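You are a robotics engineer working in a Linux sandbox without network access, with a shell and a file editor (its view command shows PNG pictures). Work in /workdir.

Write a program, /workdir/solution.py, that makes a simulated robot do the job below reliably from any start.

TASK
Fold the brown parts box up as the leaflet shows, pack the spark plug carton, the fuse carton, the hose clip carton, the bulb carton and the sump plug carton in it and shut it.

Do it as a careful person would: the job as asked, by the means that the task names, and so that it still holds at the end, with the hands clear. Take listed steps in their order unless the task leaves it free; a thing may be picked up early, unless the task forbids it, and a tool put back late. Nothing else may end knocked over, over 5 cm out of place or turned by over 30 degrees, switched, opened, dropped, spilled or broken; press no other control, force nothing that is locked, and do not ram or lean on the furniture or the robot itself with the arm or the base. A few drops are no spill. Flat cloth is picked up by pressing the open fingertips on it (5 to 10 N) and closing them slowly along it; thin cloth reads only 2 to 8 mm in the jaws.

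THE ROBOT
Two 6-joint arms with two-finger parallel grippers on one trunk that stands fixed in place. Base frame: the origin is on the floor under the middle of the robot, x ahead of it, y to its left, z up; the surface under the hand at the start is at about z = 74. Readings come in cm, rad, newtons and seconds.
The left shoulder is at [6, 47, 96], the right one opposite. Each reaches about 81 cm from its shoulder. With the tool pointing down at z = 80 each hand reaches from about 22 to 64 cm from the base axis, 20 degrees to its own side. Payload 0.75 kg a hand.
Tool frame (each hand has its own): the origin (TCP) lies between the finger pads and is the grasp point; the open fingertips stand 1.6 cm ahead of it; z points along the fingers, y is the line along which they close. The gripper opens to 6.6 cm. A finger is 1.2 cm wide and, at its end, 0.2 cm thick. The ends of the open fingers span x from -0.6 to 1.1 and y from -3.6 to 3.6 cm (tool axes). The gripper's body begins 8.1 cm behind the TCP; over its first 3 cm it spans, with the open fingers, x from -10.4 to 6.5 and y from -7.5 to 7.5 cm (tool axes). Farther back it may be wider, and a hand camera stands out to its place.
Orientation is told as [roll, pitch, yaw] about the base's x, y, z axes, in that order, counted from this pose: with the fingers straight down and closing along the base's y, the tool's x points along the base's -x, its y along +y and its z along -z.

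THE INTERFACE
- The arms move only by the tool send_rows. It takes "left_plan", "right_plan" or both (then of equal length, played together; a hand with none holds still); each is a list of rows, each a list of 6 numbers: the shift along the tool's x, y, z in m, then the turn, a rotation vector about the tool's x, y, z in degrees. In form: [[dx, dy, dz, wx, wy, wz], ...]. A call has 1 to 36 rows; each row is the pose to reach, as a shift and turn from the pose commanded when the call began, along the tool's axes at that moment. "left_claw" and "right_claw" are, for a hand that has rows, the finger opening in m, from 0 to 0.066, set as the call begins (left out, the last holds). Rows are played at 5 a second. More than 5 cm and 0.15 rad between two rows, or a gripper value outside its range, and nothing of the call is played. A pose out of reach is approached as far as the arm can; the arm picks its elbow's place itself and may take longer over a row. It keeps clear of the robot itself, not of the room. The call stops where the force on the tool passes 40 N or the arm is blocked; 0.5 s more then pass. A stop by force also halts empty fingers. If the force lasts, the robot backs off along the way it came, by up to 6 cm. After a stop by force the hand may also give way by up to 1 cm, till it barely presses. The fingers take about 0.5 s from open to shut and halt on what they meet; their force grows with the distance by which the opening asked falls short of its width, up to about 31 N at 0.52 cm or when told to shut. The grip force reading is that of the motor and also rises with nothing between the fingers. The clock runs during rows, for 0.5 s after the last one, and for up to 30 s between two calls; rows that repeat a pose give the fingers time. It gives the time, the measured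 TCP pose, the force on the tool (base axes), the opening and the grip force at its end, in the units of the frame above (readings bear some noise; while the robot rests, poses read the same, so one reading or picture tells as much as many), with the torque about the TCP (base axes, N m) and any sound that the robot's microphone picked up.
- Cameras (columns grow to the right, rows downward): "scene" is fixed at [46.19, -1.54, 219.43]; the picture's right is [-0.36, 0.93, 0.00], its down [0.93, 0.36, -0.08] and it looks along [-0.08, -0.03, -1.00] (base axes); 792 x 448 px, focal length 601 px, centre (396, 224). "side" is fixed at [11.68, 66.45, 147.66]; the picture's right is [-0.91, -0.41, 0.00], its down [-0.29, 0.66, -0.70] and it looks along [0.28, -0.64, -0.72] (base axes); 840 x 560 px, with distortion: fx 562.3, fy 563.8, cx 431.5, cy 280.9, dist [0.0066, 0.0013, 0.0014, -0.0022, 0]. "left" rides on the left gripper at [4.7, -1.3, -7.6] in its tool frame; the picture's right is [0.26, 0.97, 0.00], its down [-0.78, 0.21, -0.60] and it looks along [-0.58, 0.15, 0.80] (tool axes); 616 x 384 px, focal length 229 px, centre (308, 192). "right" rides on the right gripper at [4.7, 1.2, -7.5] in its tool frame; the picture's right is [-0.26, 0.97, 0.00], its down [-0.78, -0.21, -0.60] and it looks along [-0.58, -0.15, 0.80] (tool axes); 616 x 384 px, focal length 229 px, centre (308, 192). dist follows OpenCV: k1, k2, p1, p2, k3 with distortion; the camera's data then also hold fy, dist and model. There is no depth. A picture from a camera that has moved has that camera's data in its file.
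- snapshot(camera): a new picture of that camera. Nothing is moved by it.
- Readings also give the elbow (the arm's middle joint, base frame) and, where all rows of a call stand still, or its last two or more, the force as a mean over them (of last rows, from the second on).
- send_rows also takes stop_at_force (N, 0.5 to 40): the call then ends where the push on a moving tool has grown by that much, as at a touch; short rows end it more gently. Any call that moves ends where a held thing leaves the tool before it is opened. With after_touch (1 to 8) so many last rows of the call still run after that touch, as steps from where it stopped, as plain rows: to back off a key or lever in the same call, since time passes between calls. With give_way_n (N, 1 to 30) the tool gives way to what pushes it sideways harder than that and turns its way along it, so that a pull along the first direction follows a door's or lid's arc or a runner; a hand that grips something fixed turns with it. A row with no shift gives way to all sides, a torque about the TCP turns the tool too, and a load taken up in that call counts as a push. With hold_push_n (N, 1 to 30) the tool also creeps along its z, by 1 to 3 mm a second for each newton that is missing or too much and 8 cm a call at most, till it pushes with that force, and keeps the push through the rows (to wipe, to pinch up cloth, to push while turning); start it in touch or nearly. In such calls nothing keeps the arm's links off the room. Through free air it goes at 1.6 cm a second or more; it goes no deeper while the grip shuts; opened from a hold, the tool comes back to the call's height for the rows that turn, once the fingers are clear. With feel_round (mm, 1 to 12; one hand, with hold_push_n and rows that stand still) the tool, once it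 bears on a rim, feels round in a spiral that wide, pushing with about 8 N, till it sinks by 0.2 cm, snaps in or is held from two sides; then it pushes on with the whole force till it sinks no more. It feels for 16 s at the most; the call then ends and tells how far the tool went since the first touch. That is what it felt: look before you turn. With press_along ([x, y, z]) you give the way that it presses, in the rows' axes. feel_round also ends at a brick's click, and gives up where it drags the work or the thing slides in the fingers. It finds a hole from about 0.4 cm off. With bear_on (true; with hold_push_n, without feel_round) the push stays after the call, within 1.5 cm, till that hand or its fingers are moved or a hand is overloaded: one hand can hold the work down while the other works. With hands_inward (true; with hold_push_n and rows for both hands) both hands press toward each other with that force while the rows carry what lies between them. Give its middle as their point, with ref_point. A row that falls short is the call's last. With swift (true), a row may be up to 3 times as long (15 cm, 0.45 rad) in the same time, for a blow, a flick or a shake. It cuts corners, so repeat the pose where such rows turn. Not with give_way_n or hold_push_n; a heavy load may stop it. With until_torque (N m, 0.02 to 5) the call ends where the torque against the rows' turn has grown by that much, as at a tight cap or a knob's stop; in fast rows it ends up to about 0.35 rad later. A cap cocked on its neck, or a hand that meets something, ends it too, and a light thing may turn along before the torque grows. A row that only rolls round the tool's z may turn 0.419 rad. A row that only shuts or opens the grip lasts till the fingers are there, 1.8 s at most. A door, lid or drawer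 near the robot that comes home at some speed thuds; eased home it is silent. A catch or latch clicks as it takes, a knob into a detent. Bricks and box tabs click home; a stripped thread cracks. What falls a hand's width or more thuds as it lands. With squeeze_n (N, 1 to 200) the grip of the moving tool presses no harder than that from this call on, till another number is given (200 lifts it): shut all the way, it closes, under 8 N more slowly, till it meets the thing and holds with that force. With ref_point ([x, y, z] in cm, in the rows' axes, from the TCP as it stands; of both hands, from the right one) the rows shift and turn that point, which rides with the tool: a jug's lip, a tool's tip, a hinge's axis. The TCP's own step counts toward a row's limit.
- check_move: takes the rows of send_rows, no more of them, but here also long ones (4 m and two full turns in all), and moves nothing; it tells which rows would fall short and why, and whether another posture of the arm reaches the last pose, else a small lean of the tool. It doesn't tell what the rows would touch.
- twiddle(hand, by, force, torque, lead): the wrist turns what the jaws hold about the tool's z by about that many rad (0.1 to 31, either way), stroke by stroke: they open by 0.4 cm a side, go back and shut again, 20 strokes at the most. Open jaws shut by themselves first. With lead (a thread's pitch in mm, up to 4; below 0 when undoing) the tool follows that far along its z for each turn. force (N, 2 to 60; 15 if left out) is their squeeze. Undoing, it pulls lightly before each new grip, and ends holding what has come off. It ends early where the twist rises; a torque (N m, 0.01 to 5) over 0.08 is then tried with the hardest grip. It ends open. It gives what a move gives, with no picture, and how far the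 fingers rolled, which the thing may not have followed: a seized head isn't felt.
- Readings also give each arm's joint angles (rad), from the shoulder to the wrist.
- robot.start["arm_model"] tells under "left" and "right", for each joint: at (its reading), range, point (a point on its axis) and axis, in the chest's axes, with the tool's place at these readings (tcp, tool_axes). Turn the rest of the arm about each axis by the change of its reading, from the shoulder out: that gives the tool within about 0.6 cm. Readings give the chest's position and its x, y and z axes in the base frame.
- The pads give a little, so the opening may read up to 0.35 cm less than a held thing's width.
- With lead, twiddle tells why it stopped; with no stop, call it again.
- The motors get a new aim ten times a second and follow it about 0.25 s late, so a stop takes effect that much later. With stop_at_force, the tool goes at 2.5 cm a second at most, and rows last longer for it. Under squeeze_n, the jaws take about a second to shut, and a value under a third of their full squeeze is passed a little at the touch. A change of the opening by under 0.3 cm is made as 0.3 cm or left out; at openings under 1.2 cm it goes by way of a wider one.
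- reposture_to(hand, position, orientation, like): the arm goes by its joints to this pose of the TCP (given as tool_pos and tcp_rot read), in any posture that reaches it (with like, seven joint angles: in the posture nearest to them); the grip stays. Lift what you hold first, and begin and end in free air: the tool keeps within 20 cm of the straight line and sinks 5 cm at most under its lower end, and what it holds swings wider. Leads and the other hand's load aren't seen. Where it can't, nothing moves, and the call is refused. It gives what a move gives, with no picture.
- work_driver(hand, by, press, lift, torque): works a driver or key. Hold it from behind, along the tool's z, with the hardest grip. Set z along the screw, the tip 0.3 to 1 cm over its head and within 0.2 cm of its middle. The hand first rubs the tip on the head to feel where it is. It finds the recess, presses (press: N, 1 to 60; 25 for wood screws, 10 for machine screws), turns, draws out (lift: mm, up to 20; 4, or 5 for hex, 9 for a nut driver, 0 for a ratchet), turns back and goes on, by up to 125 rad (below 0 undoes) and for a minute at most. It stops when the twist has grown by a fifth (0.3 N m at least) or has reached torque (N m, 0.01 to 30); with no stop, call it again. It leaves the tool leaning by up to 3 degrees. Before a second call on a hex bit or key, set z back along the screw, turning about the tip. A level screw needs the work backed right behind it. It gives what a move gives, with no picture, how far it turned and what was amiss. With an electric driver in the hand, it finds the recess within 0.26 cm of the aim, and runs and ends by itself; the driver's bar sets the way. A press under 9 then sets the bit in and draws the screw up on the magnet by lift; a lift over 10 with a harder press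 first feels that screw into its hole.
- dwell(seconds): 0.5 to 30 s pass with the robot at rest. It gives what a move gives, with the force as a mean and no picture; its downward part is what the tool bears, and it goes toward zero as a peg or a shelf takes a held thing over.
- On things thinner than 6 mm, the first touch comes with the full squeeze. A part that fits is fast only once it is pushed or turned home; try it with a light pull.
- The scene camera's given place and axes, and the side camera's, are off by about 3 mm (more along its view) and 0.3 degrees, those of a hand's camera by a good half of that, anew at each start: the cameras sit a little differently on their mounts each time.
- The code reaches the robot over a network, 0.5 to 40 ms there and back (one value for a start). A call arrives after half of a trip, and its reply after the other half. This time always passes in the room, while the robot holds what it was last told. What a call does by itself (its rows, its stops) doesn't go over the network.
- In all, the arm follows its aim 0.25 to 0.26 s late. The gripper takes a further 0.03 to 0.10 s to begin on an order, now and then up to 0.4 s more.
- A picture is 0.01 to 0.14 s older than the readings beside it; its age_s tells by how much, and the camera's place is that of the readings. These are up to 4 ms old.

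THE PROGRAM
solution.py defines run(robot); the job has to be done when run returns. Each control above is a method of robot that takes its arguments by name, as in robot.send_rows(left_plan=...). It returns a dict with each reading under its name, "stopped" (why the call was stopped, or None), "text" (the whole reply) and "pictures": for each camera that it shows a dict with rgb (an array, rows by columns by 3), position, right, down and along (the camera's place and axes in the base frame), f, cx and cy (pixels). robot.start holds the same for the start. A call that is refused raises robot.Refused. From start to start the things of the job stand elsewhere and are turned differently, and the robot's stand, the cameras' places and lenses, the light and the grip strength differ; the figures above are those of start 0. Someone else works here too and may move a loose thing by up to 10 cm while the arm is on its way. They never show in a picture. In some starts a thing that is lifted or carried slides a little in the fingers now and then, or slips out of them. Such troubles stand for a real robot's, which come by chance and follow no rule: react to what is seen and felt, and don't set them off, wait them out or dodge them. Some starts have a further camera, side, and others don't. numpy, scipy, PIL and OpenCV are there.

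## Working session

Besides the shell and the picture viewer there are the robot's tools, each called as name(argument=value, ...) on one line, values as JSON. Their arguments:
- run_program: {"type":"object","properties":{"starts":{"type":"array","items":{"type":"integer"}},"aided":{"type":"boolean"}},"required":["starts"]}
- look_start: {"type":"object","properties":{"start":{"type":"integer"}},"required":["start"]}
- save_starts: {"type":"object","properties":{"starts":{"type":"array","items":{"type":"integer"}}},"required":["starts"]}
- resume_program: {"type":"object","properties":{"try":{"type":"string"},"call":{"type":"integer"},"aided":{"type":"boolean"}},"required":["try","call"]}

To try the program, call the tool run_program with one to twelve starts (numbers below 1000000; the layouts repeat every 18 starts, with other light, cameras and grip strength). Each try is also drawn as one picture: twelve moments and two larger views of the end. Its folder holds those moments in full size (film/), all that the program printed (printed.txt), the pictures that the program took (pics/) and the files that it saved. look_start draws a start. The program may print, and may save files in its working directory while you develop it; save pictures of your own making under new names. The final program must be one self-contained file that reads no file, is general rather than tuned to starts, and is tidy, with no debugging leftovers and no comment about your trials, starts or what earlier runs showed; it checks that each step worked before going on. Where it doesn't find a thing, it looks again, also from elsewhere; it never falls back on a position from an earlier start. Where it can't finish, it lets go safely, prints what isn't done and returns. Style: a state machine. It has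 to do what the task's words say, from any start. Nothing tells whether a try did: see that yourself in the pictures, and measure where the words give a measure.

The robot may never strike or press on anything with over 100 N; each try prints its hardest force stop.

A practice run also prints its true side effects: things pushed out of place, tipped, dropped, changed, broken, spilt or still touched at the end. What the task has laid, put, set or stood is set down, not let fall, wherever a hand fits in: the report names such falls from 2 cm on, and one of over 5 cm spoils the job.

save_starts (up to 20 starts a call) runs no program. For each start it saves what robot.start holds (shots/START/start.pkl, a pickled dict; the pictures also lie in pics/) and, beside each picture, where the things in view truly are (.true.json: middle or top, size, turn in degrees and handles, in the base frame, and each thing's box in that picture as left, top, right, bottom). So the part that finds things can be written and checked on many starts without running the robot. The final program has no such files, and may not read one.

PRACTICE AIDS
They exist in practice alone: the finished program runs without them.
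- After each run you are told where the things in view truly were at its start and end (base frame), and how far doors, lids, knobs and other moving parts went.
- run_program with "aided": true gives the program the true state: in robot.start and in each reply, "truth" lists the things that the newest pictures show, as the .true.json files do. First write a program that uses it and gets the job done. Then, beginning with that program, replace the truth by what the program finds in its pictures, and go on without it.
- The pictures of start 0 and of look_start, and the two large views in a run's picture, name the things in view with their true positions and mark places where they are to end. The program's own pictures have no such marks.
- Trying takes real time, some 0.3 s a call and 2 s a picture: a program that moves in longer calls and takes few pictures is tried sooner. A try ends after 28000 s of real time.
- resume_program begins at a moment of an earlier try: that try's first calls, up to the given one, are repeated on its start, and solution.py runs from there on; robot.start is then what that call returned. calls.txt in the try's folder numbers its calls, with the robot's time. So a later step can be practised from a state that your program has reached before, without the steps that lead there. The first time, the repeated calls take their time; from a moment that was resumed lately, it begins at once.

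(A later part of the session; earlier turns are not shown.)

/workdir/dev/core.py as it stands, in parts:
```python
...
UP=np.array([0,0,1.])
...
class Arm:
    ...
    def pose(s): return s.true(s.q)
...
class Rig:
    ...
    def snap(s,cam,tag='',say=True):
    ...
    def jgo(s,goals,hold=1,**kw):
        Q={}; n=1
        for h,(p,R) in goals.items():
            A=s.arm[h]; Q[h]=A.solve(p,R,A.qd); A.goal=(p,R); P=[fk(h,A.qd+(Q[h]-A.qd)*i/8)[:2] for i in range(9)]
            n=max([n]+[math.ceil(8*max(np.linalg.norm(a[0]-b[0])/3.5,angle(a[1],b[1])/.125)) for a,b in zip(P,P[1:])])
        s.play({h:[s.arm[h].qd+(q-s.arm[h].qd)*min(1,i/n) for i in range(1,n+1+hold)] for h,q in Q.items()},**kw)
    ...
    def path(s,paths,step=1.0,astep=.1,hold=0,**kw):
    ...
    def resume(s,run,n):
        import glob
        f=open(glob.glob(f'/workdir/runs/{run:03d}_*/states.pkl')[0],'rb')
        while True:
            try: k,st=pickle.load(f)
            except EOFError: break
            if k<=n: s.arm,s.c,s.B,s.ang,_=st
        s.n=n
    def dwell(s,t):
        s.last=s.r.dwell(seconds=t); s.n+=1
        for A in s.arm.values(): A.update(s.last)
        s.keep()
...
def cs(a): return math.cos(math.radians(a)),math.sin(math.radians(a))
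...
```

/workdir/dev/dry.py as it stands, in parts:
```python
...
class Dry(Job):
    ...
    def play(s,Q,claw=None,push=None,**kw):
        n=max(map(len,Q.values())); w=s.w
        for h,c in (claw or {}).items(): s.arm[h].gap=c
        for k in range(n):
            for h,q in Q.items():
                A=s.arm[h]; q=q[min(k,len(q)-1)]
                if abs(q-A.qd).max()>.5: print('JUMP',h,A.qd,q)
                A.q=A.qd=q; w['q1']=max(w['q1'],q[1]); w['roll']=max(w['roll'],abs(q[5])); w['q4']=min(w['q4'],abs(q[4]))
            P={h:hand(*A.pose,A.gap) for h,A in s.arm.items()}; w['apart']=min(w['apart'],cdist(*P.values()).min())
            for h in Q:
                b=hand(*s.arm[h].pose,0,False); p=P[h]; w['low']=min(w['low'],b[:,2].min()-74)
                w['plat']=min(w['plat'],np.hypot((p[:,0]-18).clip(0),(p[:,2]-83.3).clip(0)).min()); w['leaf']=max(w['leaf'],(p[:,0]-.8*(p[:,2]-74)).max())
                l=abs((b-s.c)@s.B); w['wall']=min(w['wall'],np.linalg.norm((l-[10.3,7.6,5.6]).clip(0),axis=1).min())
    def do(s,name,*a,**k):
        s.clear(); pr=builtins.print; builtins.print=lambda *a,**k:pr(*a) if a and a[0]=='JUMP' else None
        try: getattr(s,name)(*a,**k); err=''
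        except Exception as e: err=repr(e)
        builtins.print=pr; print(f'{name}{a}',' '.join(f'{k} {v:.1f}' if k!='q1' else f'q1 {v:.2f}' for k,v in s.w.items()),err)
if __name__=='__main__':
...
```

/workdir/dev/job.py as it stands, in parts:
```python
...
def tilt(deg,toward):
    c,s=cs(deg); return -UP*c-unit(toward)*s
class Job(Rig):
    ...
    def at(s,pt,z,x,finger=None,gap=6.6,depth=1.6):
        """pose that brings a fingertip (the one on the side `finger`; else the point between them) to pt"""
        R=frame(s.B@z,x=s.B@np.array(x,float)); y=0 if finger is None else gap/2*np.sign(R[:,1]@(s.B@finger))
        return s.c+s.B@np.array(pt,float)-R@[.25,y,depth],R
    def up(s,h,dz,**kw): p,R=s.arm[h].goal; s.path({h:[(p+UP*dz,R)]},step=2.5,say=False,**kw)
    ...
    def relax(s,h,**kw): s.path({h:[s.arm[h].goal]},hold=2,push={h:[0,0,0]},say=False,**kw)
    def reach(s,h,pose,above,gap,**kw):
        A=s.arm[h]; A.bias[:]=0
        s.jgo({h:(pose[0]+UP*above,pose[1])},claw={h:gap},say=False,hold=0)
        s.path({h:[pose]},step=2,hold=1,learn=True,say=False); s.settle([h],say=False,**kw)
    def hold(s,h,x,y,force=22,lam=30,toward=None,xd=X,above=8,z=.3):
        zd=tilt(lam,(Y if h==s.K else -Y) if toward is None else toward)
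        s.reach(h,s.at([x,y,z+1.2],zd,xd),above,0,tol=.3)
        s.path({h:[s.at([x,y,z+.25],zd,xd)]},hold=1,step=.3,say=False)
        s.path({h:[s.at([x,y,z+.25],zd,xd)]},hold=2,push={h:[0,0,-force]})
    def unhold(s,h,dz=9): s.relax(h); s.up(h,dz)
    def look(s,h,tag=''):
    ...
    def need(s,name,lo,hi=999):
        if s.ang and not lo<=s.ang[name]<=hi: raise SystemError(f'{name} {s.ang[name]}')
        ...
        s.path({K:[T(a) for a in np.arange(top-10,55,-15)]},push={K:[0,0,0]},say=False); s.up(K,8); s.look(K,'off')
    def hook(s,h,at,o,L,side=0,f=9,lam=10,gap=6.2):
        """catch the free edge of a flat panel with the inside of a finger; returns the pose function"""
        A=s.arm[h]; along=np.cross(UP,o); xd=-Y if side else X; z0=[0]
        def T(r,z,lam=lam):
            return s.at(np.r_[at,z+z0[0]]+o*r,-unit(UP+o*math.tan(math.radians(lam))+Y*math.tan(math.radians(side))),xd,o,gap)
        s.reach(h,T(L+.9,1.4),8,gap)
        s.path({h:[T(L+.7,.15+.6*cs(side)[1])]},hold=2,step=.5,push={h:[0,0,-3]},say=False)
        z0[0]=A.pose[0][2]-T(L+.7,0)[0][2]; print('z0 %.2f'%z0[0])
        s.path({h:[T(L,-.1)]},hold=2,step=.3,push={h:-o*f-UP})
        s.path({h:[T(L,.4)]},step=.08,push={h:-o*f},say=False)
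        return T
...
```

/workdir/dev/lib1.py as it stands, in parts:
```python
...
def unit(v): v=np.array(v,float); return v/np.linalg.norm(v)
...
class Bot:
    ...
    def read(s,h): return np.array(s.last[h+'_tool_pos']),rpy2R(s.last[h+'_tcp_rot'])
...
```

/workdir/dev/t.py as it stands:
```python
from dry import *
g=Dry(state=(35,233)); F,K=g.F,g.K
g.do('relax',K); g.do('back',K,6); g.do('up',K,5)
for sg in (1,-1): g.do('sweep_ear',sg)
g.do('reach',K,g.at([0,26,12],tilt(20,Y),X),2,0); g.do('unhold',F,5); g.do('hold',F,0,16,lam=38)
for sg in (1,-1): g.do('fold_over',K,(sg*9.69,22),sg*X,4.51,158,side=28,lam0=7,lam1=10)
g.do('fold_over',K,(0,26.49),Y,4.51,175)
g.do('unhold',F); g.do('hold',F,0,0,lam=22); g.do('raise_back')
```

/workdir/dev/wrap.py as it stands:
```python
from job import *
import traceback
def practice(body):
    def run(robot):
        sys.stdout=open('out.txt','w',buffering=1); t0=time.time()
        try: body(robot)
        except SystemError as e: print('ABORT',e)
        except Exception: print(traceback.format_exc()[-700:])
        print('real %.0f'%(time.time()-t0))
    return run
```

View /workdir/dev/v.png

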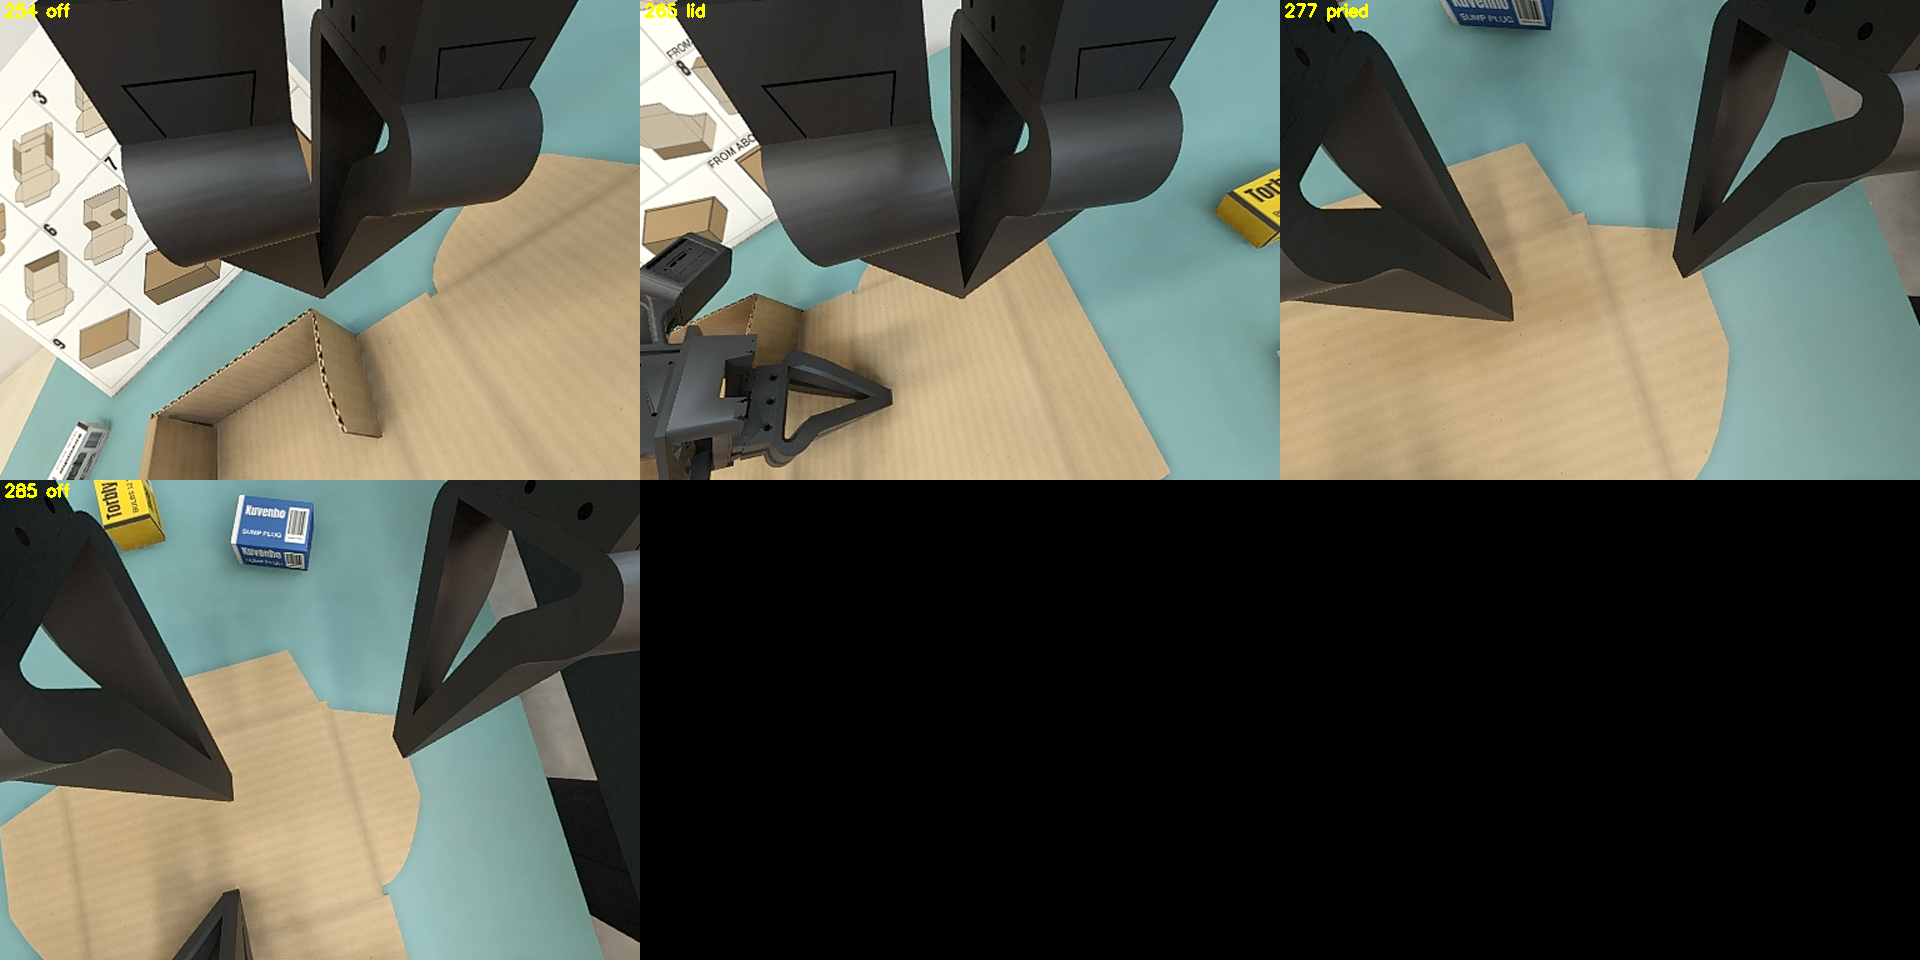

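```bash
cd /workdir/dev; python3 - <<'E'
s=open('job.py').read()
i=s.index("    def hook(s,h")
s=s[:i]+'''    def hook(s,h,at,o,L,xd,f=6,lam=11,gap=6.4):
        """catch the free edge of a flat panel with the inside of a finger; returns the pose function"""
        A=s.arm[h]; z0=[0]
        def T(r,z,lam=lam,side=0,dy=0):
            return s.at(np.r_[at,z+z0[0]]+o*r+Y*dy,-unit(UP+o*math.tan(math.radians(lam))+Y*math.tan(math.radians(side))),xd,o,gap)
        s.reach(h,T(L+.9,1.2),8,gap)
        s.path({h:[T(L+.7,0)]},hold=2,step=.5,push={h:[0,0,-2]},say=False)
        z0[0]=A.pose[0][2]-T(L+.7,0)[0][2]; print('z0 %.2f'%z0[0])
        s.path({h:[T(L,-.1)]},hold=2,step=.3,push={h:-o*f-UP})
        s.path({h:[T(L,.4)]},step=.08,push={h:-o*f})
        return T
    def fold_over(s,h,at,o,L,top,xd,side=0,dy=0,f=6,lam1=30):
        T=s.hook(h,at,o,L,xd,f)
        def P(a):
            c,sn=cs(a); r=L-np.interp(a,(30,85),(0,1.1)); w=np.interp(a,(0,85),(0,.15)); k=np.interp(a,(45,100),(0,1))
            return T(r*c+w*sn,r*sn+w*(1-c),np.interp(a,(90,160),(11,lam1)),side*k,dy*k)
        way=lambda a:-o*cs(a)[1]+UP*cs(a)[0]
        for a in (12,25,40): c,sn=cs(a); s.path({h:[P(a)]},step=.35,push={h:-(o*c+UP*sn)*f*(1-a/120)+way(a)*a/16},say=False)
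        s.snap(h,'pried')
        for a0,a in ((40,85),(85,130),(130,top)): s.path({h:[P(b) for b in np.linspace(a0,a,4)[1:]]},step=.7,push={h:way(a)*4},hold=int(a==top),say=a==top)
        s.dwell(9); s.snap(h,'creased')
        s.path({h:[P(a) for a in np.arange(top-15,70,-15)]},push={h:[0,0,0]},say=False); s.up(h,6); s.look(h,'off')
    def raise_back(s):
        K=s.K; L=19.2; T=s.hook(K,(0,7.42),Y,L,X,f=5,gap=3)
        def P(a):
            c,sn=cs(a); r=L-np.interp(a,(20,80),(0,1.6)); return T(r*c+.2*sn,r*sn,np.interp(a,(10,60),(10,30)))
        way=lambda a:-Y*cs(a)[1]+UP*cs(a)[0]
        for a in (5,12,25): c,sn=cs(a); s.path({K:[P(a)]},step=.5,push={K:-(Y*c+UP*sn)*4+way(a)*a/20},say=False)
        s.snap(K,'pried'); s.path({K:[P(a) for a in range(35,101,11)]},step=1.2,hold=1,push={K:way(90)*1.5}); s.dwell(9); s.snap(s.F,'up')
        s.path({K:[P(a) for a in range(90,39,-10)]},step=1.5,push={K:[0,0,0]},say=False); s.snap(s.F,'off')
'''
open('job.py','w').write(s)
open('t.py','w').write('''from dry import *
g=Dry(state=(36,254)); F,K=g.F,g.K
g.do('reach',K,g.at([0,26,12],tilt(20,Y),X),2,0); g.do('unhold',F,5); g.do('hold',F,0,16.5,lam=38)
for sg in (1,-1): g.do('fold_over',K,(sg*9.69,19.8),sg*X,4.51,158,-Y,side=28,dy=2.5,lam1=10)
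g.do('fold_over',K,(0,26.49),Y,4.51,175,X)
''')
E
python3 t.py | grep -v '^  '; cd ..; cat > solution.py <<'E'
import sys; sys.path.insert(0,'/workdir/dev')
from wrap import *
@practice
def run(robot):
    g=Job(robot); g.resume(36,265); F,K=g.F,g.K; s=g
    for sg in (1,-1): g.fold_over(K,(sg*9.69,19.8),sg*X,4.51,158,-Y,side=28,dy=2.5,lam1=10); g.need('wing'+'+-'[sg<0],60)
    g.fold_over(K,(0,26.49),Y,4.51,175,X); g.need('flap',60)
E
```

```text
reach('right', (array([ 41.39, -22.21,  87.5 ]), array([[-1.  , -0.02, -0.01],
unhold('left', 5) apart 29.9 low 5.1 plat 11.1 leaf 38.9 q1 0.55 roll 0.9 q4 0.7 wall 7.2 
hold('left', 0, 16.5) apart 5.3 low 2.9 plat 13.6 leaf 46.1 q1 1.15 roll 0.7 q4 0.7 wall 0.0 
fold_over('right', (9.69, 19.8), array([1., 0., 0.]), 4.51, 158, array([-0., -1., -0.])) apart 2.8 low 5.8 plat 1.8 leaf 39.1 q1 0.48 roll 2.9 q4 0.3 wall 6.9 
fold_over('right', (-9.69, 19.8), array([-1., -0., -0.]), 4.51, 158, array([-0., -1., -0.])) apart 0.1 low 5.8 plat 12.7 leaf 56.1 q1 1.21 roll 2.1 q4 0.6 wall 6.9 
fold_over('right', (0, 26.49), array([0., 1., 0.]), 4.51, 175, array([1., 0., 0.])) apart 1.3 low 6.1 plat 16.6 leaf 44.4 q1 0.67 roll 1.8 q4 0.6 wall 13.3 
```

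```bash
cd /workdir/dev; python3 - <<'E'
s=open('dry.py').read()
s=s.replace("w['apart']=min(w['apart'],cdist(*P.values()).min())","D=cdist(*P.values()); i,j=np.unravel_index(D.argmin(),D.shape)\n            if D.min()<w['apart']: w['apart']=D.min(); s.where=' @ '+' / '.join(fmt(x) for x in (s.B.T@(P['left'][i]-s.c),s.B.T@(s.arm[list(Q)[0]].pose[0]-s.c)))")
s=s.replace("for k,v in s.w.items()),err)","for k,v in s.w.items()),err,s.where if s.w['apart']<2.5 else '')")
s=s.replace("print(f'{name}{a}',","print(name,[x for x in a if isinstance(x,(int,float,str))],")
open('dry.py','w').write(s)
E
python3 t.py
```

```text
reach ['right', 2, 0] apart 19.9 low 14.2 plat 19.5 leaf 40.0 q1 0.56 roll 0.3 q4 0.6 wall 14.7  
unhold ['left', 5] apart 29.9 low 5.1 plat 11.1 leaf 38.9 q1 0.55 roll 0.9 q4 0.7 wall 7.2  
hold ['left', 0, 16.5] apart 5.3 low 2.9 plat 13.6 leaf 46.1 q1 1.15 roll 0.7 q4 0.7 wall 0.0  
fold_over ['right', 4.51, 158] apart 2.8 low 5.8 plat 1.8 leaf 39.1 q1 0.48 roll 2.9 q4 0.3 wall 6.9  
fold_over ['right', 4.51, 158] apart 0.1 low 5.8 plat 12.7 leaf 56.1 q1 1.21 roll 2.1 q4 0.6 wall 6.9   @ -0.6 16.4 12.8 / -4.9 16.3 12.5
fold_over ['right', 4.51, 175] apart 1.3 low 6.1 plat 16.6 leaf 44.4 q1 0.67 roll 1.8 q4 0.6 wall 13.3   @ 0.6 17.0 12.1 / -0.2 22.0 5.5
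```

```bash
cd /workdir/dev; python3 - <<'E'
s=open('job.py').read()
s=s.replace("        s.reach(h,T(L+.9,1.2),8,gap)\n","        if o[0]<0: s.jgo({h:s.at([0,26,8],tilt(20,Y),xd)},say=False,hold=0)\n        s.reach(h,T(L+.9,1.2),6,gap)\n")
open('job.py','w').write(s)
E
python3 t.py | tail -3
```

```text
fold_over ['right', 4.51, 158] apart 2.8 low 5.8 plat 1.8 leaf 39.1 q1 0.48 roll 2.9 q4 0.3 wall 6.9  
fold_over ['right', 4.51, 158] apart 1.5 low 5.8 plat 12.2 leaf 56.1 q1 1.21 roll 2.1 q4 0.6 wall 6.9   @ -11.4 11.7 10.3 / -11.4 20.1 2.1
fold_over ['right', 4.51, 175] apart 1.3 low 6.1 plat 16.6 leaf 44.4 q1 0.67 roll 1.8 q4 0.6 wall 13.3   @ 0.6 17.0 12.1 / -0.2 22.0 5.5
```

resume_program(try="036_start2", call=265, aided=true)

```text
start 2: the program ran to its end; ended at 499 s after 18 calls; force stops 0; side effects: kit box lid is still touched; picture: runs/037_start2/film.png
truly, at the start (base frame, cm): brown parts box middle [41.0, 2.0, 74.1], turned 172.0 degrees; spark plug carton middle [27.0, 41.8, 75.1], turned 19.0 degrees; brown parts box inside top [40.9, 1.8, 74.3], turned 172.0 degrees; fuse carton middle [42.8, 44.6, 75.0], turned 35.0 degrees; hose clip carton middle [54.2, 31.7, 75.2], turned 151.0 degrees; bulb carton middle [44.2, -41.0, 75.1], turned -85.0 degrees; sump plug carton middle [33.6, -35.9, 75.1], turned 161.0 degrees; brown parts box back wall middle [39.5, -8.0, 74.1], turned to -0.0 degrees (shut 90.0, open 0.0); brown parts box right back ear middle [26.9, -6.1, 74.1], turned to 0.0 degrees (shut 90.0, open 0.0); brown parts box right side middle [28.3, 3.8, 74.1], turned to 0.0 degrees (shut 90.0, open 0.0); brown parts box lid middle [38.2, -17.5, 74.1], turned to -0.0 degrees (shut 90.0, open 0.0);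 brown parts box right lid wing middle [26.5, -16.1, 74.1], turned to 0.0 degrees (shut 90.0, open 0.0); brown parts box inner wall middle [43.3, 17.8, 74.1], turned to -0.0 degrees (shut 90.0, open 0.0); brown parts box right front ear middle [29.7, 13.7, 74.1], turned to -0.0 degrees (shut 90.0, open 0.0); brown parts box wall top middle [42.9, 14.9, 74.1], turned to -0.0 degrees (shut 90.0, open 0.0); brown parts box left back ear middle [52.2, -9.8, 74.1], turned to 0.0 degrees (shut 90.0, open 0.0)
truly, at the end (base frame, cm): brown parts box middle [40.6, 4.3, 74.2], turned -178.0 degrees; spark plug carton middle [27.0, 41.8, 75.1], turned 19.0 degrees; brown parts box inside top [40.6, 4.1, 74.3], turned -178.0 degrees; fuse carton middle [42.8, 44.6, 75.0], turned 35.0 degrees; hose clip carton middle [54.2, 31.7, 75.2], turned 151.0 degrees; bulb carton middle [44.2, -41.0, 75.1], turned -85.0 degrees; sump plug carton middle [33.6, -35.9, 75.1], turned 161.0 degrees; brown parts box lid middle [41.1, -15.3, 74.1], turned to 0.1 degrees (shut 90.0, open 0.0); brown parts box back wall middle [40.8, -5.8, 74.1], turned to -0.1 degrees (shut 90.0, open 0.0); brown parts box left back ear middle [47.9, -2.3, 76.8], turned to 96.3 degrees (shut 90.0, open 0.0); brown parts box right back ear middle [33.5, -2.6, 76.8], turned to 97.4 degrees (shut 90.0, open 0.0); brown parts box right lid wing middle [29.4, -16.0, 74.2], turned to 0.2 degrees (shut 90.0, open 0.0); brown parts box left lid wing middle [52.8, -15.3, 74.2], turned to 0.2 degrees (shut 90.0, open 0.0); brown parts box lid flap middle [41.4, -24.4, 74.1], turned to 0.0 degrees (shut 90.0, open 0.0); brown parts box left side middle [50.7, 4.6, 76.8], turned to 90.7 degrees (shut 90.0, open 0.0);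 brown parts box right side middle [30.4, 4.0, 76.8], turned to 90.1 degrees (shut 90.0, open 0.0)
truly, parts that move: brown parts box back wall turns from 90 (shut) to 0 (open) degrees: -0 at the start, -0.1 to -0 on the way, -0.1 at the end; brown parts box right back ear turns from 90 (shut) to 0 (open) degrees: 0 at the start, -24.2 to 163.4 on the way, 97.4 at the end; brown parts box right side turns from 90 (shut) to 0 (open) degrees: 0 at the start, 0 to 90.5 on the way, 90.1 at the end; brown parts box lid turns from 90 (shut) to 0 (open) degrees: -0 at the start, -0 to 0.1 on the way, 0.1 at the end; brown parts box right lid wing turns from 90 (shut) to 0 (open) degrees: 0 at the start, 0 to 9.5 on the way, 0.2 at the end; brown parts box inner wall turns from 90 (shut) to 0 (open) degrees: -0 at the start, -0 to 100.4 on the way, 86.8 at the end; brown parts box right front ear turns from 90 (shut) to 0 (open) degrees: -0 at the start, -0 to -0 on the way, -0 at the end; brown parts box wall top turns from 90 (shut) to 0 (open) degrees: -0 at the start, -0 to 93.8 on the way, 92.4 at the end
```

```bash
cd /workdir; cat runs/037_start2/out.txt
```

```text
z0 0.11
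(270) r 10.8 20.1 0.8 off -0.21 0.26 0.14 F 11 2 3 g6.5
(271) r 10.8 20.1 1.0 off -0.24 0.28 -0.12 F 9 -1 -3 g6.5
[275] pried 40.6 4.3 -178 0 side+=90 side-=91 bear+=97 bear-=96
(278) r 3.1 22.8 2.1 off -0.32 0.46 -0.09 F 2 0 2 g6.4
[280] creased  
[283] off  
    fit 87 116 0.35 40.64 4.25 73.73 -178.4
ABORT wing+ 0.2
real 44
```

```bash
cd /workdir/dev; python3 - <<'E'
s=open('job.py').read()
i=s.index("    def hook(s,h"); j=s.index("    def raise_back")
s=s[:i]+'''    def fold_over(s,at,o,L,top,xd,f,side=0,dy=0,lam1=30,gap=6.4,lift=48):
        F,K=s.F,s.K; A=s.arm[K]; z0=0; held=s.arm[F].goal
        def T(r,z,lam=11,side=0,dy=0):
            return s.at(np.r_[at,z+z0]+o*r+Y*dy,-unit(UP+o*math.tan(math.radians(lam))+Y*math.tan(math.radians(side))),xd,o,gap)
        d=s.B.T@(held[0]+held[1][:,2]*1.6-s.c)-np.r_[at,0]-o*L; d[2]=0; skew=d/abs(d@o)+o
        def press(P,a,f,lift=0,**k):
            c,sn=cs(a); v=(skew-o*c-UP*sn)*f+(UP*c-o*sn)*lift
            s.path({K:[P],F:[held]},push={K:v,F:-v*[.6,.6,0]-UP*24},**k)
        if o[0]<0: s.jgo({K:s.at([0,26,8],tilt(20,Y),xd)},say=False,hold=0)
        s.reach(K,T(L+.9,1.2),6,gap)
        s.path({K:[T(L+.7,0)]},hold=2,step=.5,push={K:[0,0,-2]},say=False)
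        z0=A.pose[0][2]-T(L+.7,0)[0][2]; print('z0 %.2f'%z0)
        s.path({K:[T(L,-.1)]},hold=1,step=.3,push={K:-o*4-UP},say=False)
        press(T(L,-.05),0,f,hold=2)
        press(T(L,.4),4,f,step=.1,say=False)
        for a in (lift/3,lift*2/3,lift): c,sn=cs(a); press(T(L*c,L*sn),a,f*(1-a/200),f/5,step=.35,say=False); s.snap(K,'pry')
        s.dwell(2); press(T(L*c+.3,L*sn),0,0,hold=1,say=False); s.path({K:[T(L+.6,L*sn),T(L+.6,.5)]},say=False); s.snap(K,'pried')
        def P(a):
            c,sn=cs(a); r=L-1.1; k=np.interp(a,(60,110),(0,1))
            return T(r*c+.15*sn,r*sn+.15*(1-c),np.interp(a,(90,160),(11,lam1)),side*k,dy*k)
        way=lambda a:-o*cs(a)[1]+UP*cs(a)[0]
        s.path({K:[T(L-.6,.6),P(30),P(60)]},step=.5,push={K:-o*3},say=False)
        for a0,a in ((60,110),(110,top)): s.path({K:[P(b) for b in np.linspace(a0,a,4)[1:]]},step=.7,push={K:way(a)*4},hold=int(a==top),say=a==top)
        s.dwell(9); s.snap(K,'creased')
        s.path({K:[P(a) for a in np.arange(top-15,70,-15)]},push={K:[0,0,0]},say=False); s.up(K,6); s.look(K,'off')
'''+s[j:]
open('job.py','w').write(s)
open('t.py','w').write('''from dry import *
g=Dry(state=(36,265)); F,K=g.F,g.K
for sg in (1,-1): g.do('fold_over',(sg*9.69,19.8),sg*X,4.51,158,-Y,12,side=28,dy=2.5,lam1=10)
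g.do('fold_over',(0,26.49),Y,4.51,175,X,16)
''')
E
python3 t.py; cd ..; cat > solution.py <<'E'
import sys; sys.path.insert(0,'/workdir/dev')
from wrap import *
@practice
def run(robot):
    g=Job(robot); g.resume(36,265); F,K=g.F,g.K; s=g
    for sg in (1,-1): g.fold_over((sg*9.69,19.8),sg*X,4.51,158,-Y,12,side=28,dy=2.5,lam1=10); g.need('wing'+'+-'[sg<0],60)
    g.fold_over((0,26.49),Y,4.51,175,X,16); g.need('flap',60)
E
```

```text
fold_over [4.51, 158, 12] apart 2.1 low 2.9 plat 1.9 leaf 46.1 q1 1.13 roll 2.9 q4 0.3 wall 0.0   @ 1.9 16.4 12.1 / 8.4 20.4 5.3
fold_over [4.51, 158, 12] apart 2.2 low 2.9 plat 12.3 leaf 56.2 q1 1.21 roll 2.1 q4 0.6 wall 0.0   @ -10.1 11.1 10.3 / -11.4 20.0 2.6
fold_over [4.51, 175, 16] apart 1.7 low 2.9 plat 16.1 leaf 46.1 q1 1.13 roll 1.9 q4 0.6 wall 0.0   @ -0.5 16.4 12.1 / -0.2 22.0 5.5
```

resume_program(try="036_start2", call=265, aided=true)

```text
start 2: the program ran to its end; ended at 591 s after 81 calls; force stops 0; side effects: kit box lid is still touched; picture: runs/038_start2/film.png
truly, at the start (base frame, cm): brown parts box middle [41.0, 2.0, 74.1], turned 172.0 degrees; spark plug carton middle [27.0, 41.8, 75.1], turned 19.0 degrees; brown parts box inside top [40.9, 1.8, 74.3], turned 172.0 degrees; fuse carton middle [42.8, 44.6, 75.0], turned 35.0 degrees; hose clip carton middle [54.2, 31.7, 75.2], turned 151.0 degrees; bulb carton middle [44.2, -41.0, 75.1], turned -85.0 degrees; sump plug carton middle [33.6, -35.9, 75.1], turned 161.0 degrees; brown parts box back wall middle [39.5, -8.0, 74.1], turned to -0.0 degrees (shut 90.0, open 0.0); brown parts box right back ear middle [26.9, -6.1, 74.1], turned to 0.0 degrees (shut 90.0, open 0.0); brown parts box right side middle [28.3, 3.8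, 74.1], turned to 0.0 degrees (shut 90.0, open 0.0); brown parts box lid middle [38.2, -17.5, 74.1], turned to -0.0 degrees (shut 90.0, open 0.0); brown parts box right lid wing middle [26.5, -16.1, 74.1], turned to 0.0 degrees (shut 90.0, open 0.0); brown parts box inner wall middle [43.3, 17.8, 74.1], turned to -0.0 degrees (shut 90.0, open 0.0); brown parts box right front ear middle [29.7, 13.7, 74.1], turned to -0.0 degrees (shut 90.0, open 0.0); brown parts box wall top middle [42.9, 14.9, 74.1], turned to -0.0 degrees (shut 90.0, open 0.0); brown parts box left back ear middle [52.2, -9.8, 74.1], turned to 0.0 degrees (shut 90.0, open 0.0)
truly, at the end (base frame, cm): brown parts box middle [40.2, 6.1, 74.2], turned -180.0 degrees; spark plug carton middle [27.0, 41.8, 75.1], turned 19.0 degrees; fuse carton middle [42.8, 44.6, 75.0], turned 35.0 degrees; hose clip carton middle [54.2, 31.7, 75.2], turned 151.0 degrees; bulb carton middle [44.2, -41.0, 75.1], turned -85.0 degrees; sump plug carton middle [33.6, -35.9, 75.1], turned 161.0 degrees; brown parts box lid middle [40.3, -13.6, 74.1], turned to 0.1 degrees (shut 90.0, open 0.0); brown parts box back wall middle [40.3, -4.0, 74.2], turned to -0.2 degrees (shut 90.0, open 0.0); brown parts box right lid wing middle [30.9, -13.9, 76.1], turned to 97.8 degrees (shut 90.0, open 0.0); brown parts box left lid wing middle [49.6, -13.8, 76.1], turned to 102.9 degrees (shut 90.0, open 0.0); brown parts box lid flap middle [40.4, -22.7, 74.4], turned to 7.5 degrees (shut 90.0, open 0.0); brown parts box right back ear middle [33.0, -0.7, 76.8], turned to 96.9 degrees (shut 90.0, open 0.0); brown parts box left back ear middle [47.5, -0.7, 76.8], turned to 96.0 degrees (shut 90.0, open 0.0); brown parts box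 right side middle [30.1, 6.0, 76.8], turned to 90.0 degrees (shut 90.0, open 0.0); brown parts box left side middle [50.3, 6.1, 76.8], turned to 90.6 degrees (shut 90.0, open 0.0); brown parts box inner wall middle [40.2, 12.8, 76.8], turned to 87.2 degrees (shut 90.0, open 0.0)
truly, parts that move: brown parts box back wall turns from 90 (shut) to 0 (open) degrees: -0 at the start, -0.4 to -0 on the way, -0.2 at the end; brown parts box right back ear turns from 90 (shut) to 0 (open) degrees: 0 at the start, 0 to 97.4 on the way, 96.9 at the end; brown parts box right side turns from 90 (shut) to 0 (open) degrees: 0 at the start, 0 to 90.1 on the way, 90 at the end; brown parts box lid turns from 90 (shut) to 0 (open) degrees: -0 at the start, -0 to 0.3 on the way, 0.1 at the end; brown parts box right lid wing turns from 90 (shut) to 0 (open) degrees: 0 at the start, 0 to 164 on the way, 97.8 at the end; brown parts box inner wall turns from 90 (shut) to 0 (open) degrees: -0 at the start, -0 to 87.2 on the way, 87.2 at the end; brown parts box right front ear turns from 90 (shut) to 0 (open) degrees: -0 at the start, -0 to -0 on the way, -0 at the end; brown parts box wall top turns from 90 (shut) to 0 (open) degrees: -0 at the start, -0 to -0 on the way, -0 at the end
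```

```bash
cd /workdir; cat runs/038_start2/out.txt
```

```text
z0 0.13
(272) r 10.9 20.1 0.8 off -0.19 0.31 0.07 F 18 4 1 g6.6
(272) l -0.2 15.8 0.5 off -0.37 -0.10 -0.03 F -12 -4 22 g0.0
[275] pry 40.6 4.2 -179 0 inner=87 side+=90 side-=91 bear+=97 wing+=12
[277] pry  wing+=30
[279] pry  wing+=48
[283] pried  wing+=24
(286) r 3.4 22.5 2.2 off -0.02 0.17 -0.03 F 4 1 4 g6.4
[288] creased  wing+=164
[291] off  wing+=98
z0 0.10
(300) r -10.9 19.7 0.7 off 0.11 -0.09 0.07 F -18 7 -2 g6.6
(300) l -0.1 15.8 0.6 off -0.26 -0.06 0.02 F 12 -1 25 g0.0
[303] pry 40.5 4.3 -179 0 wing-=19
[305] pry  wing-=8
[307] pry  
[311] pried  
(314) r -2.9 22.4 1.8 off 0.54 0.09 -0.39 F -4 -1 5 g6.4
[316] creased  wing-=172
[319] off  wing-=103
z0 0.13
(327) r 0.2 27.6 0.8 off 0.20 -0.27 0.06 F -3 26 2 g6.6
(327) l -0.1 15.8 0.5 off -0.31 -0.12 -0.00 F -2 -16 26 g0.0
   !! ['stopped in row 1 (right hand): the arm was blocked; the commanded pose is now the measured one']
[330] pry 40.3 6.0 -180 0 flap=13
[332] pry 40.2 6.0 -180 0 flap=29
[334] pry  flap=8 bear-=96
[338] pried  
(341) r 0.2 20.3 2.1 off 0.23 0.01 -0.25 F 1 1 4 g6.4
[343] creased 40.2 6.1 -180 0 
[346] off  
ABORT flap 7.5
real 219
```

```bash
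cd /workdir/dev; python3 - <<'E'
s=open('job.py').read()
i=s.index("    def fold_over(s,at")
s=s[:i]+'''    def fold_over(s,at,o,L,top,xd,f,side=0,dy=0,lam1=30,gap=6.4,lift=42,low=0,f2=4,down=70):
        F,K=s.F,s.K; A=s.arm[K]; z0=0; held=s.arm[F].goal
        def T(r,z,lam=11,side=0,dy=0):
            return s.at(np.r_[at,z+z0]+o*r+Y*dy,-unit(UP+o*math.tan(math.radians(lam))+Y*math.tan(math.radians(side))),xd,o,gap)
        d=s.B.T@(held[0]+held[1][:,2]*1.6-s.c)-np.r_[at,0]-o*L; d[2]=0; skew=d/abs(d@o)+o
        def press(P,a,f,lift=0,**k):
            c,sn=cs(a); v=(skew-o*c-UP*sn)*f+(UP*c-o*sn)*lift
            s.path({K:P,F:[held]},push={K:v,F:-v*[.6,.6,0]-UP*27},**k)
        if o[0]<0: s.jgo({K:s.at([0,26,8],tilt(20,Y),xd)},say=False,hold=0)
        s.reach(K,T(L+.9,1.2),6,gap)
        s.path({K:[T(L+.7,0)]},hold=2,step=.5,push={K:[0,0,-2]},say=False)
        z0=A.pose[0][2]-T(L+.7,0)[0][2]
        s.path({K:[T(L+.1,low-.1)]},hold=1,step=.3,push={K:-o*3-UP*2},say=False)
        press([T(L,low-.1)],0,f,-2,hold=2)
        press([T(L*cs(a)[0],low+L*cs(a)[1]) for a in np.linspace(0,lift,7)[1:]],lift/2,f,f/5,step=.8,hold=3,say=False); s.snap(K,'pry')
        c,sn=cs(lift); press([T(L*c+.3,L*sn)],0,0,hold=1,say=False); s.path({K:[T(L+.8,L*sn),T(L+.8,.3)]},step=1.5,say=False); s.look(K,'pried')
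        def P(a):
            c,sn=cs(a); r=L-np.interp(L,(5,19),(1.1,2)); k=np.interp(a,(60,110),(0,1))
            return T(r*c+.15*sn,r*sn+.15*(1-c),np.interp(a,(90,160),(11,lam1)),side*k,dy*k)
        way=lambda a:-o*cs(a)[1]+UP*cs(a)[0]
        s.path({K:[T(L-.3,.25),P(24/L*4.5),P(40/L*4.5),P(35),P(60)][::1] if L>5 else [T(L-.3,.25),P(24),P(40),P(60)]},step=L/9,push={K:-o*min(f2,3)},say=False)
        for a0,a in ((60,top-45),(top-45,top)):
            if a>a0: s.path({K:[P(b) for b in np.linspace(max(a0,60),a,4)[1:]]},step=L/7,push={K:way(a)*f2},hold=int(a==top),say=a==top)
        s.dwell(9); s.snap(K,'creased')
        s.path({K:[P(a) for a in np.arange(top-15,down,-15)]},push={K:[0,0,0]},step=L/5,say=False); s.up(K,6); s.look(K,'off')
    def Lid(s,b,a,d=11.5,out=0,lean=None):
        u=lambda a:np.array([0,*cs(a)]); p=np.array([0,7.42,.15])+5.27*u(b)+d*u(a+b)+(.15+out)*u(a+b-90)
        return s.at(p,tilt(np.interp(a+b,(60,170),(58,30)),Y),X)
    def shut(s):
        F,K=s.F,s.K; P=lambda y,z:s.at([0,y,z],tilt(52,-Y),X); T=s.Lid; way=lambda a:np.array([0,*cs(a+90)])
        s.reach(F,P(-6,7),4,0,tol=.4); s.path({F:[P(-6,5.6)]},step=.3,hold=2,push={F:[0,0,-20]})
        s.reach(K,T(40,0,out=1),3,0,tol=.5)
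        s.path({K:[T(b,0) for b in (50,60,70,80,88)]},step=1.2,push={K:way(90)}); s.snap(F,'upright')
        s.path({K:[T(90,a) for a in (10,20,30,40,50)]},step=1,push={K:way(140)*2}); s.snap(F,'half')
        s.relax(F); s.path({F:[P(-8,7.5),P(-12,8)]},step=1.5,say=False)
        for a in (62,70,76,83,90): s.path({K:[T(90,a)]},step=.4,hold=1,push={K:way(90+a)*2}); s.snap(F,'closing')
        s.path({K:[T(90,90)]},hold=3,push={K:[0,0,-10]}); s.dwell(9); s.snap(F,'pressed')
        s.relax(K); s.path({K:[T(90,90,out=1)]},step=.3,hold=2); s.snap(F,'eased'); s.path({K:[T(90,90,out=4)]},step=.5,hold=2); s.snap(F,'off')
'''
open('job.py','w').write(s)
open('t.py','w').write('''from dry import *
g=Dry(state=(38,319)); F,K=g.F,g.K
g.do('fold_over',(0,26.49),Y,4.51,178,X,11)
g.do('unhold',F); g.do('hold',F,0,0,lam=22)
g.do('fold_over',(0,7.42),Y,19.25,98,X,4,lift=28,low=.5,f2=1.5,down=35)
g.do('unhold',F); g.do('shut')
''')
E
python3 t.py; cd ..; cat > solution.py <<'E'
import sys; sys.path.insert(0,'/workdir/dev')
from wrap import *
@practice
def run(robot):
    g=Job(robot); g.resume(38,319); F,K=g.F,g.K; s=g
    g.fold_over((0,26.49),Y,4.51,178,X,11); g.need('flap',60)
    g.unhold(F); g.hold(F,0,0,lam=22)
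    g.fold_over((0,7.42),Y,19.25,98,X,4,lift=28,low=.5,f2=1.5,down=35); g.need('back',30)
    g.unhold(F); g.look(F,'open'); g.shut()
E
```

```text
fold_over [4.51, 178, 11] apart 1.7 low 2.9 plat 16.1 leaf 46.1 q1 1.13 roll 1.9 q4 0.6 wall 0.0   @ -0.4 16.4 12.1 / -0.3 21.9 5.5
unhold ['left'] apart 2.6 low 2.9 plat 16.1 leaf 46.1 q1 1.13 roll 0.7 q4 0.7 wall 0.0  
hold ['left', 0, 0] apart 4.7 low 5.9 plat 16.1 leaf 44.4 q1 0.90 roll 0.7 q4 0.7 wall 1.3  
fold_over [19.25, 98, 4] apart 2.7 low 5.9 plat 16.1 leaf 44.4 q1 0.88 roll 0.9 q4 0.7 wall 1.3  
unhold ['left'] apart 9.9 low 5.9 plat 16.1 leaf 44.4 q1 0.79 roll 0.6 q4 0.7 wall 1.3  
shut [] apart 7.1 low 5.1 plat 15.9 leaf 43.5 q1 1.00 roll 0.8 q4 0.7 wall 3.8  
```

resume_program(try="038_start2", call=319, aided=true)

```text
start 2: the program ran to its end; ended at 673 s after 78 calls; force stops 0; side effects: none; picture: runs/039_start2/film.png
truly, at the start (base frame, cm): brown parts box middle [41.0, 2.0, 74.1], turned 172.0 degrees; spark plug carton middle [27.0, 41.8, 75.1], turned 19.0 degrees; brown parts box inside top [40.9, 1.8, 74.3], turned 172.0 degrees; fuse carton middle [42.8, 44.6, 75.0], turned 35.0 degrees; hose clip carton middle [54.2, 31.7, 75.2], turned 151.0 degrees; bulb carton middle [44.2, -41.0, 75.1], turned -85.0 degrees; sump plug carton middle [33.6, -35.9, 75.1], turned 161.0 degrees; brown parts box back wall middle [39.5, -8.0, 74.1], turned to -0.0 degrees (shut 90.0, open 0.0); brown parts box right back ear middle [26.9, -6.1, 74.1], turned to 0.0 degrees (shut 90.0, open 0.0); brown parts box right side middle [28.3, 3.8, 74.1], turned to 0.0 degrees (shut 90.0, open 0.0); brown parts box lid middle [38.2, -17.5, 74.1], turned to -0.0 degrees (shut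 90.0, open 0.0); brown parts box right lid wing middle [26.5, -16.1, 74.1], turned to 0.0 degrees (shut 90.0, open 0.0); brown parts box inner wall middle [43.3, 17.8, 74.1], turned to -0.0 degrees (shut 90.0, open 0.0); brown parts box right front ear middle [29.7, 13.7, 74.1], turned to -0.0 degrees (shut 90.0, open 0.0); brown parts box wall top middle [42.9, 14.9, 74.1], turned to -0.0 degrees (shut 90.0, open 0.0); brown parts box left back ear middle [52.2, -9.8, 74.1], turned to 0.0 degrees (shut 90.0, open 0.0)
truly, at the end (base frame, cm): brown parts box middle [40.9, 3.9, 74.1], turned -178.0 degrees; spark plug carton middle [27.0, 41.8, 75.1], turned 19.0 degrees; brown parts box inside top [40.9, 3.8, 74.3], turned -178.0 degrees; fuse carton middle [42.8, 44.6, 75.0], turned 35.0 degrees; hose clip carton middle [54.2, 31.7, 75.2], turned 151.0 degrees; bulb carton middle [44.2, -41.0, 75.1], turned -85.0 degrees; sump plug carton middle [33.6, -35.9, 75.1], turned 161.0 degrees; brown parts box wall top middle [40.7, 11.0, 79.4], turned to 92.5 degrees (shut 90.0, open 0.0); brown parts box inner wall middle [40.7, 10.7, 76.8], turned to 86.7 degrees (shut 90.0, open 0.0); brown parts box front wall middle [40.7, 11.4, 76.8], turned to 89.5 degrees (shut 90.0, open 0.0); brown parts box right side middle [30.8, 3.6, 76.8], turned to 90.0 degrees (shut 90.0, open 0.0); brown parts box left side middle [51.0, 4.3, 76.8], turned to 90.6 degrees (shut 90.0, open 0.0); brown parts box right back ear middle [33.9, -3.0, 76.8], turned to 97.2 degrees (shut 90.0, open 0.0); brown parts box left back ear middle [48.4, -2.6, 76.8], turned to 96.2 degrees (shut 90.0, open 0.0); brown parts box back wall middle [41.3, -5.8, 75.4], turned to 28.2 degrees (shut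 90.0, open 0.0); brown parts box lid middle [41.5, -13.4, 81.1], turned to 11.5 degrees (shut 90.0, open 0.0)
truly, parts that move: brown parts box back wall turns from 90 (shut) to 0 (open) degrees: -0 at the start, -0.1 to 80.1 on the way, 28.2 at the end; brown parts box right back ear turns from 90 (shut) to 0 (open) degrees: 0 at the start, 0 to 97.4 on the way, 97.2 at the end; brown parts box right side turns from 90 (shut) to 0 (open) degrees: 0 at the start, 0 to 90.1 on the way, 90 at the end; brown parts box lid turns from 90 (shut) to 0 (open) degrees: -0 at the start, -0 to 32.7 on the way, 11.5 at the end; brown parts box right lid wing turns from 90 (shut) to 0 (open) degrees: 0 at the start, 0 to 164 on the way, 97.8 at the end; brown parts box inner wall turns from 90 (shut) to 0 (open) degrees: -0 at the start, -0 to 87.3 on the way, 86.7 at the end; brown parts box right front ear turns from 90 (shut) to 0 (open) degrees: -0 at the start, -0 to -0 on the way, -0 at the end; brown parts box wall top turns from 90 (shut) to 0 (open) degrees: -0 at the start, -0 to 93.9 on the way, 92.5 at the end
```

```bash
cd /workdir; cat runs/039_start2/out.txt
```

```text
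(326) r 0.1 27.6 0.8 off 0.06 -0.26 0.17 F 1 19 8 g6.6
(326) l -0.1 15.8 0.5 off -0.31 -0.13 -0.05 F -0 -9 29 g0.0
[328] pry 40.5 4.3 -179 0 inner=87 flap=93 side+=90 side-=91 bear+=97 wing+=98 wing-=103
[331] pried  flap=45
    fit 52 76 0.44 40.54 4.27 73.66 -178.6
(334) r 0.3 20.3 2.5 off 0.35 -0.04 0.34 F 9 8 16 g6.4
[336] creased  flap=172
[339] off  flap=103 bear-=96
(345) l 0.1 -0.2 0.5 off 0.10 -0.24 -0.10 F 1 -0 25 g0.0
(353) r 0.4 23.5 1.0 off 0.36 -0.00 -0.09 F 1 9 0 g6.5
(353) l 0.1 -0.2 0.5 off 0.08 -0.21 -0.05 F 1 -4 29 g0.0
[355] pry 40.7 4.1 -178 0 front=90 top=92 lid=24 fear-=90
[358] pried 40.7 4.0 -178 0 lid=5
    fit 77 121 0.75 40.55 4.05 73.58 -178.8
(360) r 0.7 1.8 18.0 off 0.73 -0.27 -0.13 F 3 6 -1 g6.4
[362] creased 40.7 4.1 -178 0 back=80 lid=28
[365] off  back=39 lid=13
    fit 120 196 0.22 40.80 4.04 73.97 -178.3
[368] open  
(371) l 0.3 -6.4 5.6 off 0.26 -0.42 0.03 F 6 -7 28 g0.0
(374) r 0.9 7.6 16.7 off 0.87 -0.57 -0.19 F 3 2 2 g0.0
[375] upright 40.8 4.0 -178 0 top=94
(376) r 1.1 -1.7 12.4 off 1.13 -0.43 -0.52 F 3 2 0 g0.0
[377] half  back=27
(380) r 1.0 -2.9 10.3 off 1.01 -0.23 -0.63 F 3 4 1 g0.0
[381] closing 40.9 3.9 -178 0 lid=12
(382) r 0.8 -3.4 8.7 off 0.80 -0.10 -0.76 F 3 3 1 g0.0
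[383] closing  
(384) r 0.7 -3.7 7.6 off 0.73 0.03 -0.73 F 3 4 1 g0.0
[385] closing  
(386) r 0.7 -3.9 6.2 off 0.67 0.05 -0.80 F 3 4 -0 g0.0
[387] closing  
(388) r 0.5 -4.0 4.8 off 0.52 0.06 -0.74 F 1 3 1 g0.0
[389] closing  
(390) r 0.7 -3.5 3.6 off 0.69 0.53 -2.01 F 0 0 1 g0.0
[392] pressed  
(394) r 0.4 -4.4 6.6 off 0.42 -0.34 0.04 F -3 -2 -1 g0.0
[395] eased  
(396) r 0.6 -4.3 9.3 off 0.57 -0.19 -0.25 F 1 1 -2 g0.0
[397] off  
real 198
```

```bash
cd /workdir/dev; python3 - <<'E'
s=open('job.py').read()
i=s.index("    def Lid(s,b,a")
s=s[:i]+'''    def Lid(s,b,a=0,d=10.5,out=0):
        u=lambda a:np.array([0,*cs(a)]); p=np.array([0,7.42,.15])+5.27*u(b)+d*u(a+b)+(.15+out)*u(a+b-90)
        return s.at(p,tilt(np.interp(a+b,(10,40,120,180),(35,45,45,25)),Y),X)
    def lift_lid(s):
        F,K=s.F,s.K; T=s.Lid; way=lambda a:np.array([0,*cs(a+90)])
        s.reach(K,T(3.5,0,15.2),6,0,tol=.3)
        s.path({K:[T(3,0,14.1)]},step=.4,hold=1,push={K:-Y*2.5})
        s.path({K:[T(b,0,14.1) for b in (10,18,26,33)]},step=1.2,hold=4,push={K:-Y*2.5}); s.snap(K,'pry')
        s.path({K:[T(30,0,17),T(15,0,17),T(1.7,0,15.5)]},step=2,hold=1,push={K:[0,0,0]},say=False); s.snap(K,'pried')
        s.path({K:[T(2,0,13.5),T(8,0,12.3)]+[T(b) for b in (20,35,50,65,80,90)]+[T(90,14)]},step=1.2,hold=1,push={K:way(90)}); s.dwell(9); s.snap(F,'up')
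        s.path({K:[T(b) for b in (85,70,55,40)]+[T(25,0,17)]},step=2,push={K:[0,0,0]},say=False); s.up(K,10); s.snap(F,'off')
    def shut(s):
        F,K=s.F,s.K; P=lambda y,z:s.at([0,y,z],tilt(52,-Y),X); T=s.Lid; way=lambda a:np.array([0,*cs(a+90)])
        s.reach(F,P(-6,7),4,0,tol=.4); s.path({F:[P(-6,5.6)]},step=.3,hold=2,push={F:[0,0,-16]})
        s.reach(K,T(18,0,17),8,0,tol=.5)
        s.path({K:[T(b) for b in (25,40,55,70,80,88)]},step=1.5,push={K:way(90)}); s.snap(F,'upright')
        s.path({K:[T(90,a) for a in (10,20,30,40,50)]},step=1,push={K:way(140)*2}); s.snap(F,'half')
        s.relax(F); s.path({F:[P(-8,7.5),P(-12,8)]},step=1.5,say=False)
        for a in (62,70,76,83,90): s.path({K:[T(90,a)]},step=.4,hold=1,push={K:way(90+a)*2}); s.snap(F,'closing')
        s.path({K:[T(90,90)]},hold=3,push={K:[0,0,-10]}); s.dwell(9); s.snap(F,'pressed')
        s.relax(K); s.path({K:[T(90,90,out=1)]},step=.3,hold=2); s.snap(F,'eased'); s.path({K:[T(90,90,out=4)]},step=.5,hold=2); s.snap(F,'off')
'''
open('job.py','w').write(s)
open('t.py','w').write('''from dry import *
g=Dry(state=(39,345)); F,K=g.F,g.K
g.do('lift_lid')
g.do('unhold',F); g.do('shut')
''')
E
python3 t.py; cd ..; cat > solution.py <<'E'
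import sys; sys.path.insert(0,'/workdir/dev')
from wrap import *
@practice
def run(robot):
    g=Job(robot); g.resume(39,345); F,K=g.F,g.K; s=g
    g.lift_lid(); g.need('back',30)
    g.unhold(F); g.look(F,'open'); g.shut()
E
```

```text
lift_lid [] apart 3.0 low 3.5 plat 16.8 leaf 46.5 q1 0.61 roll 0.6 q4 0.7 wall 14.2  
unhold ['left'] apart 23.9 low 5.9 plat 15.9 leaf 44.3 q1 0.78 roll 0.6 q4 0.7 wall 1.3  
shut [] apart 7.5 low 5.1 plat 15.7 leaf 43.3 q1 1.01 roll 0.8 q4 0.7 wall 4.8  
```

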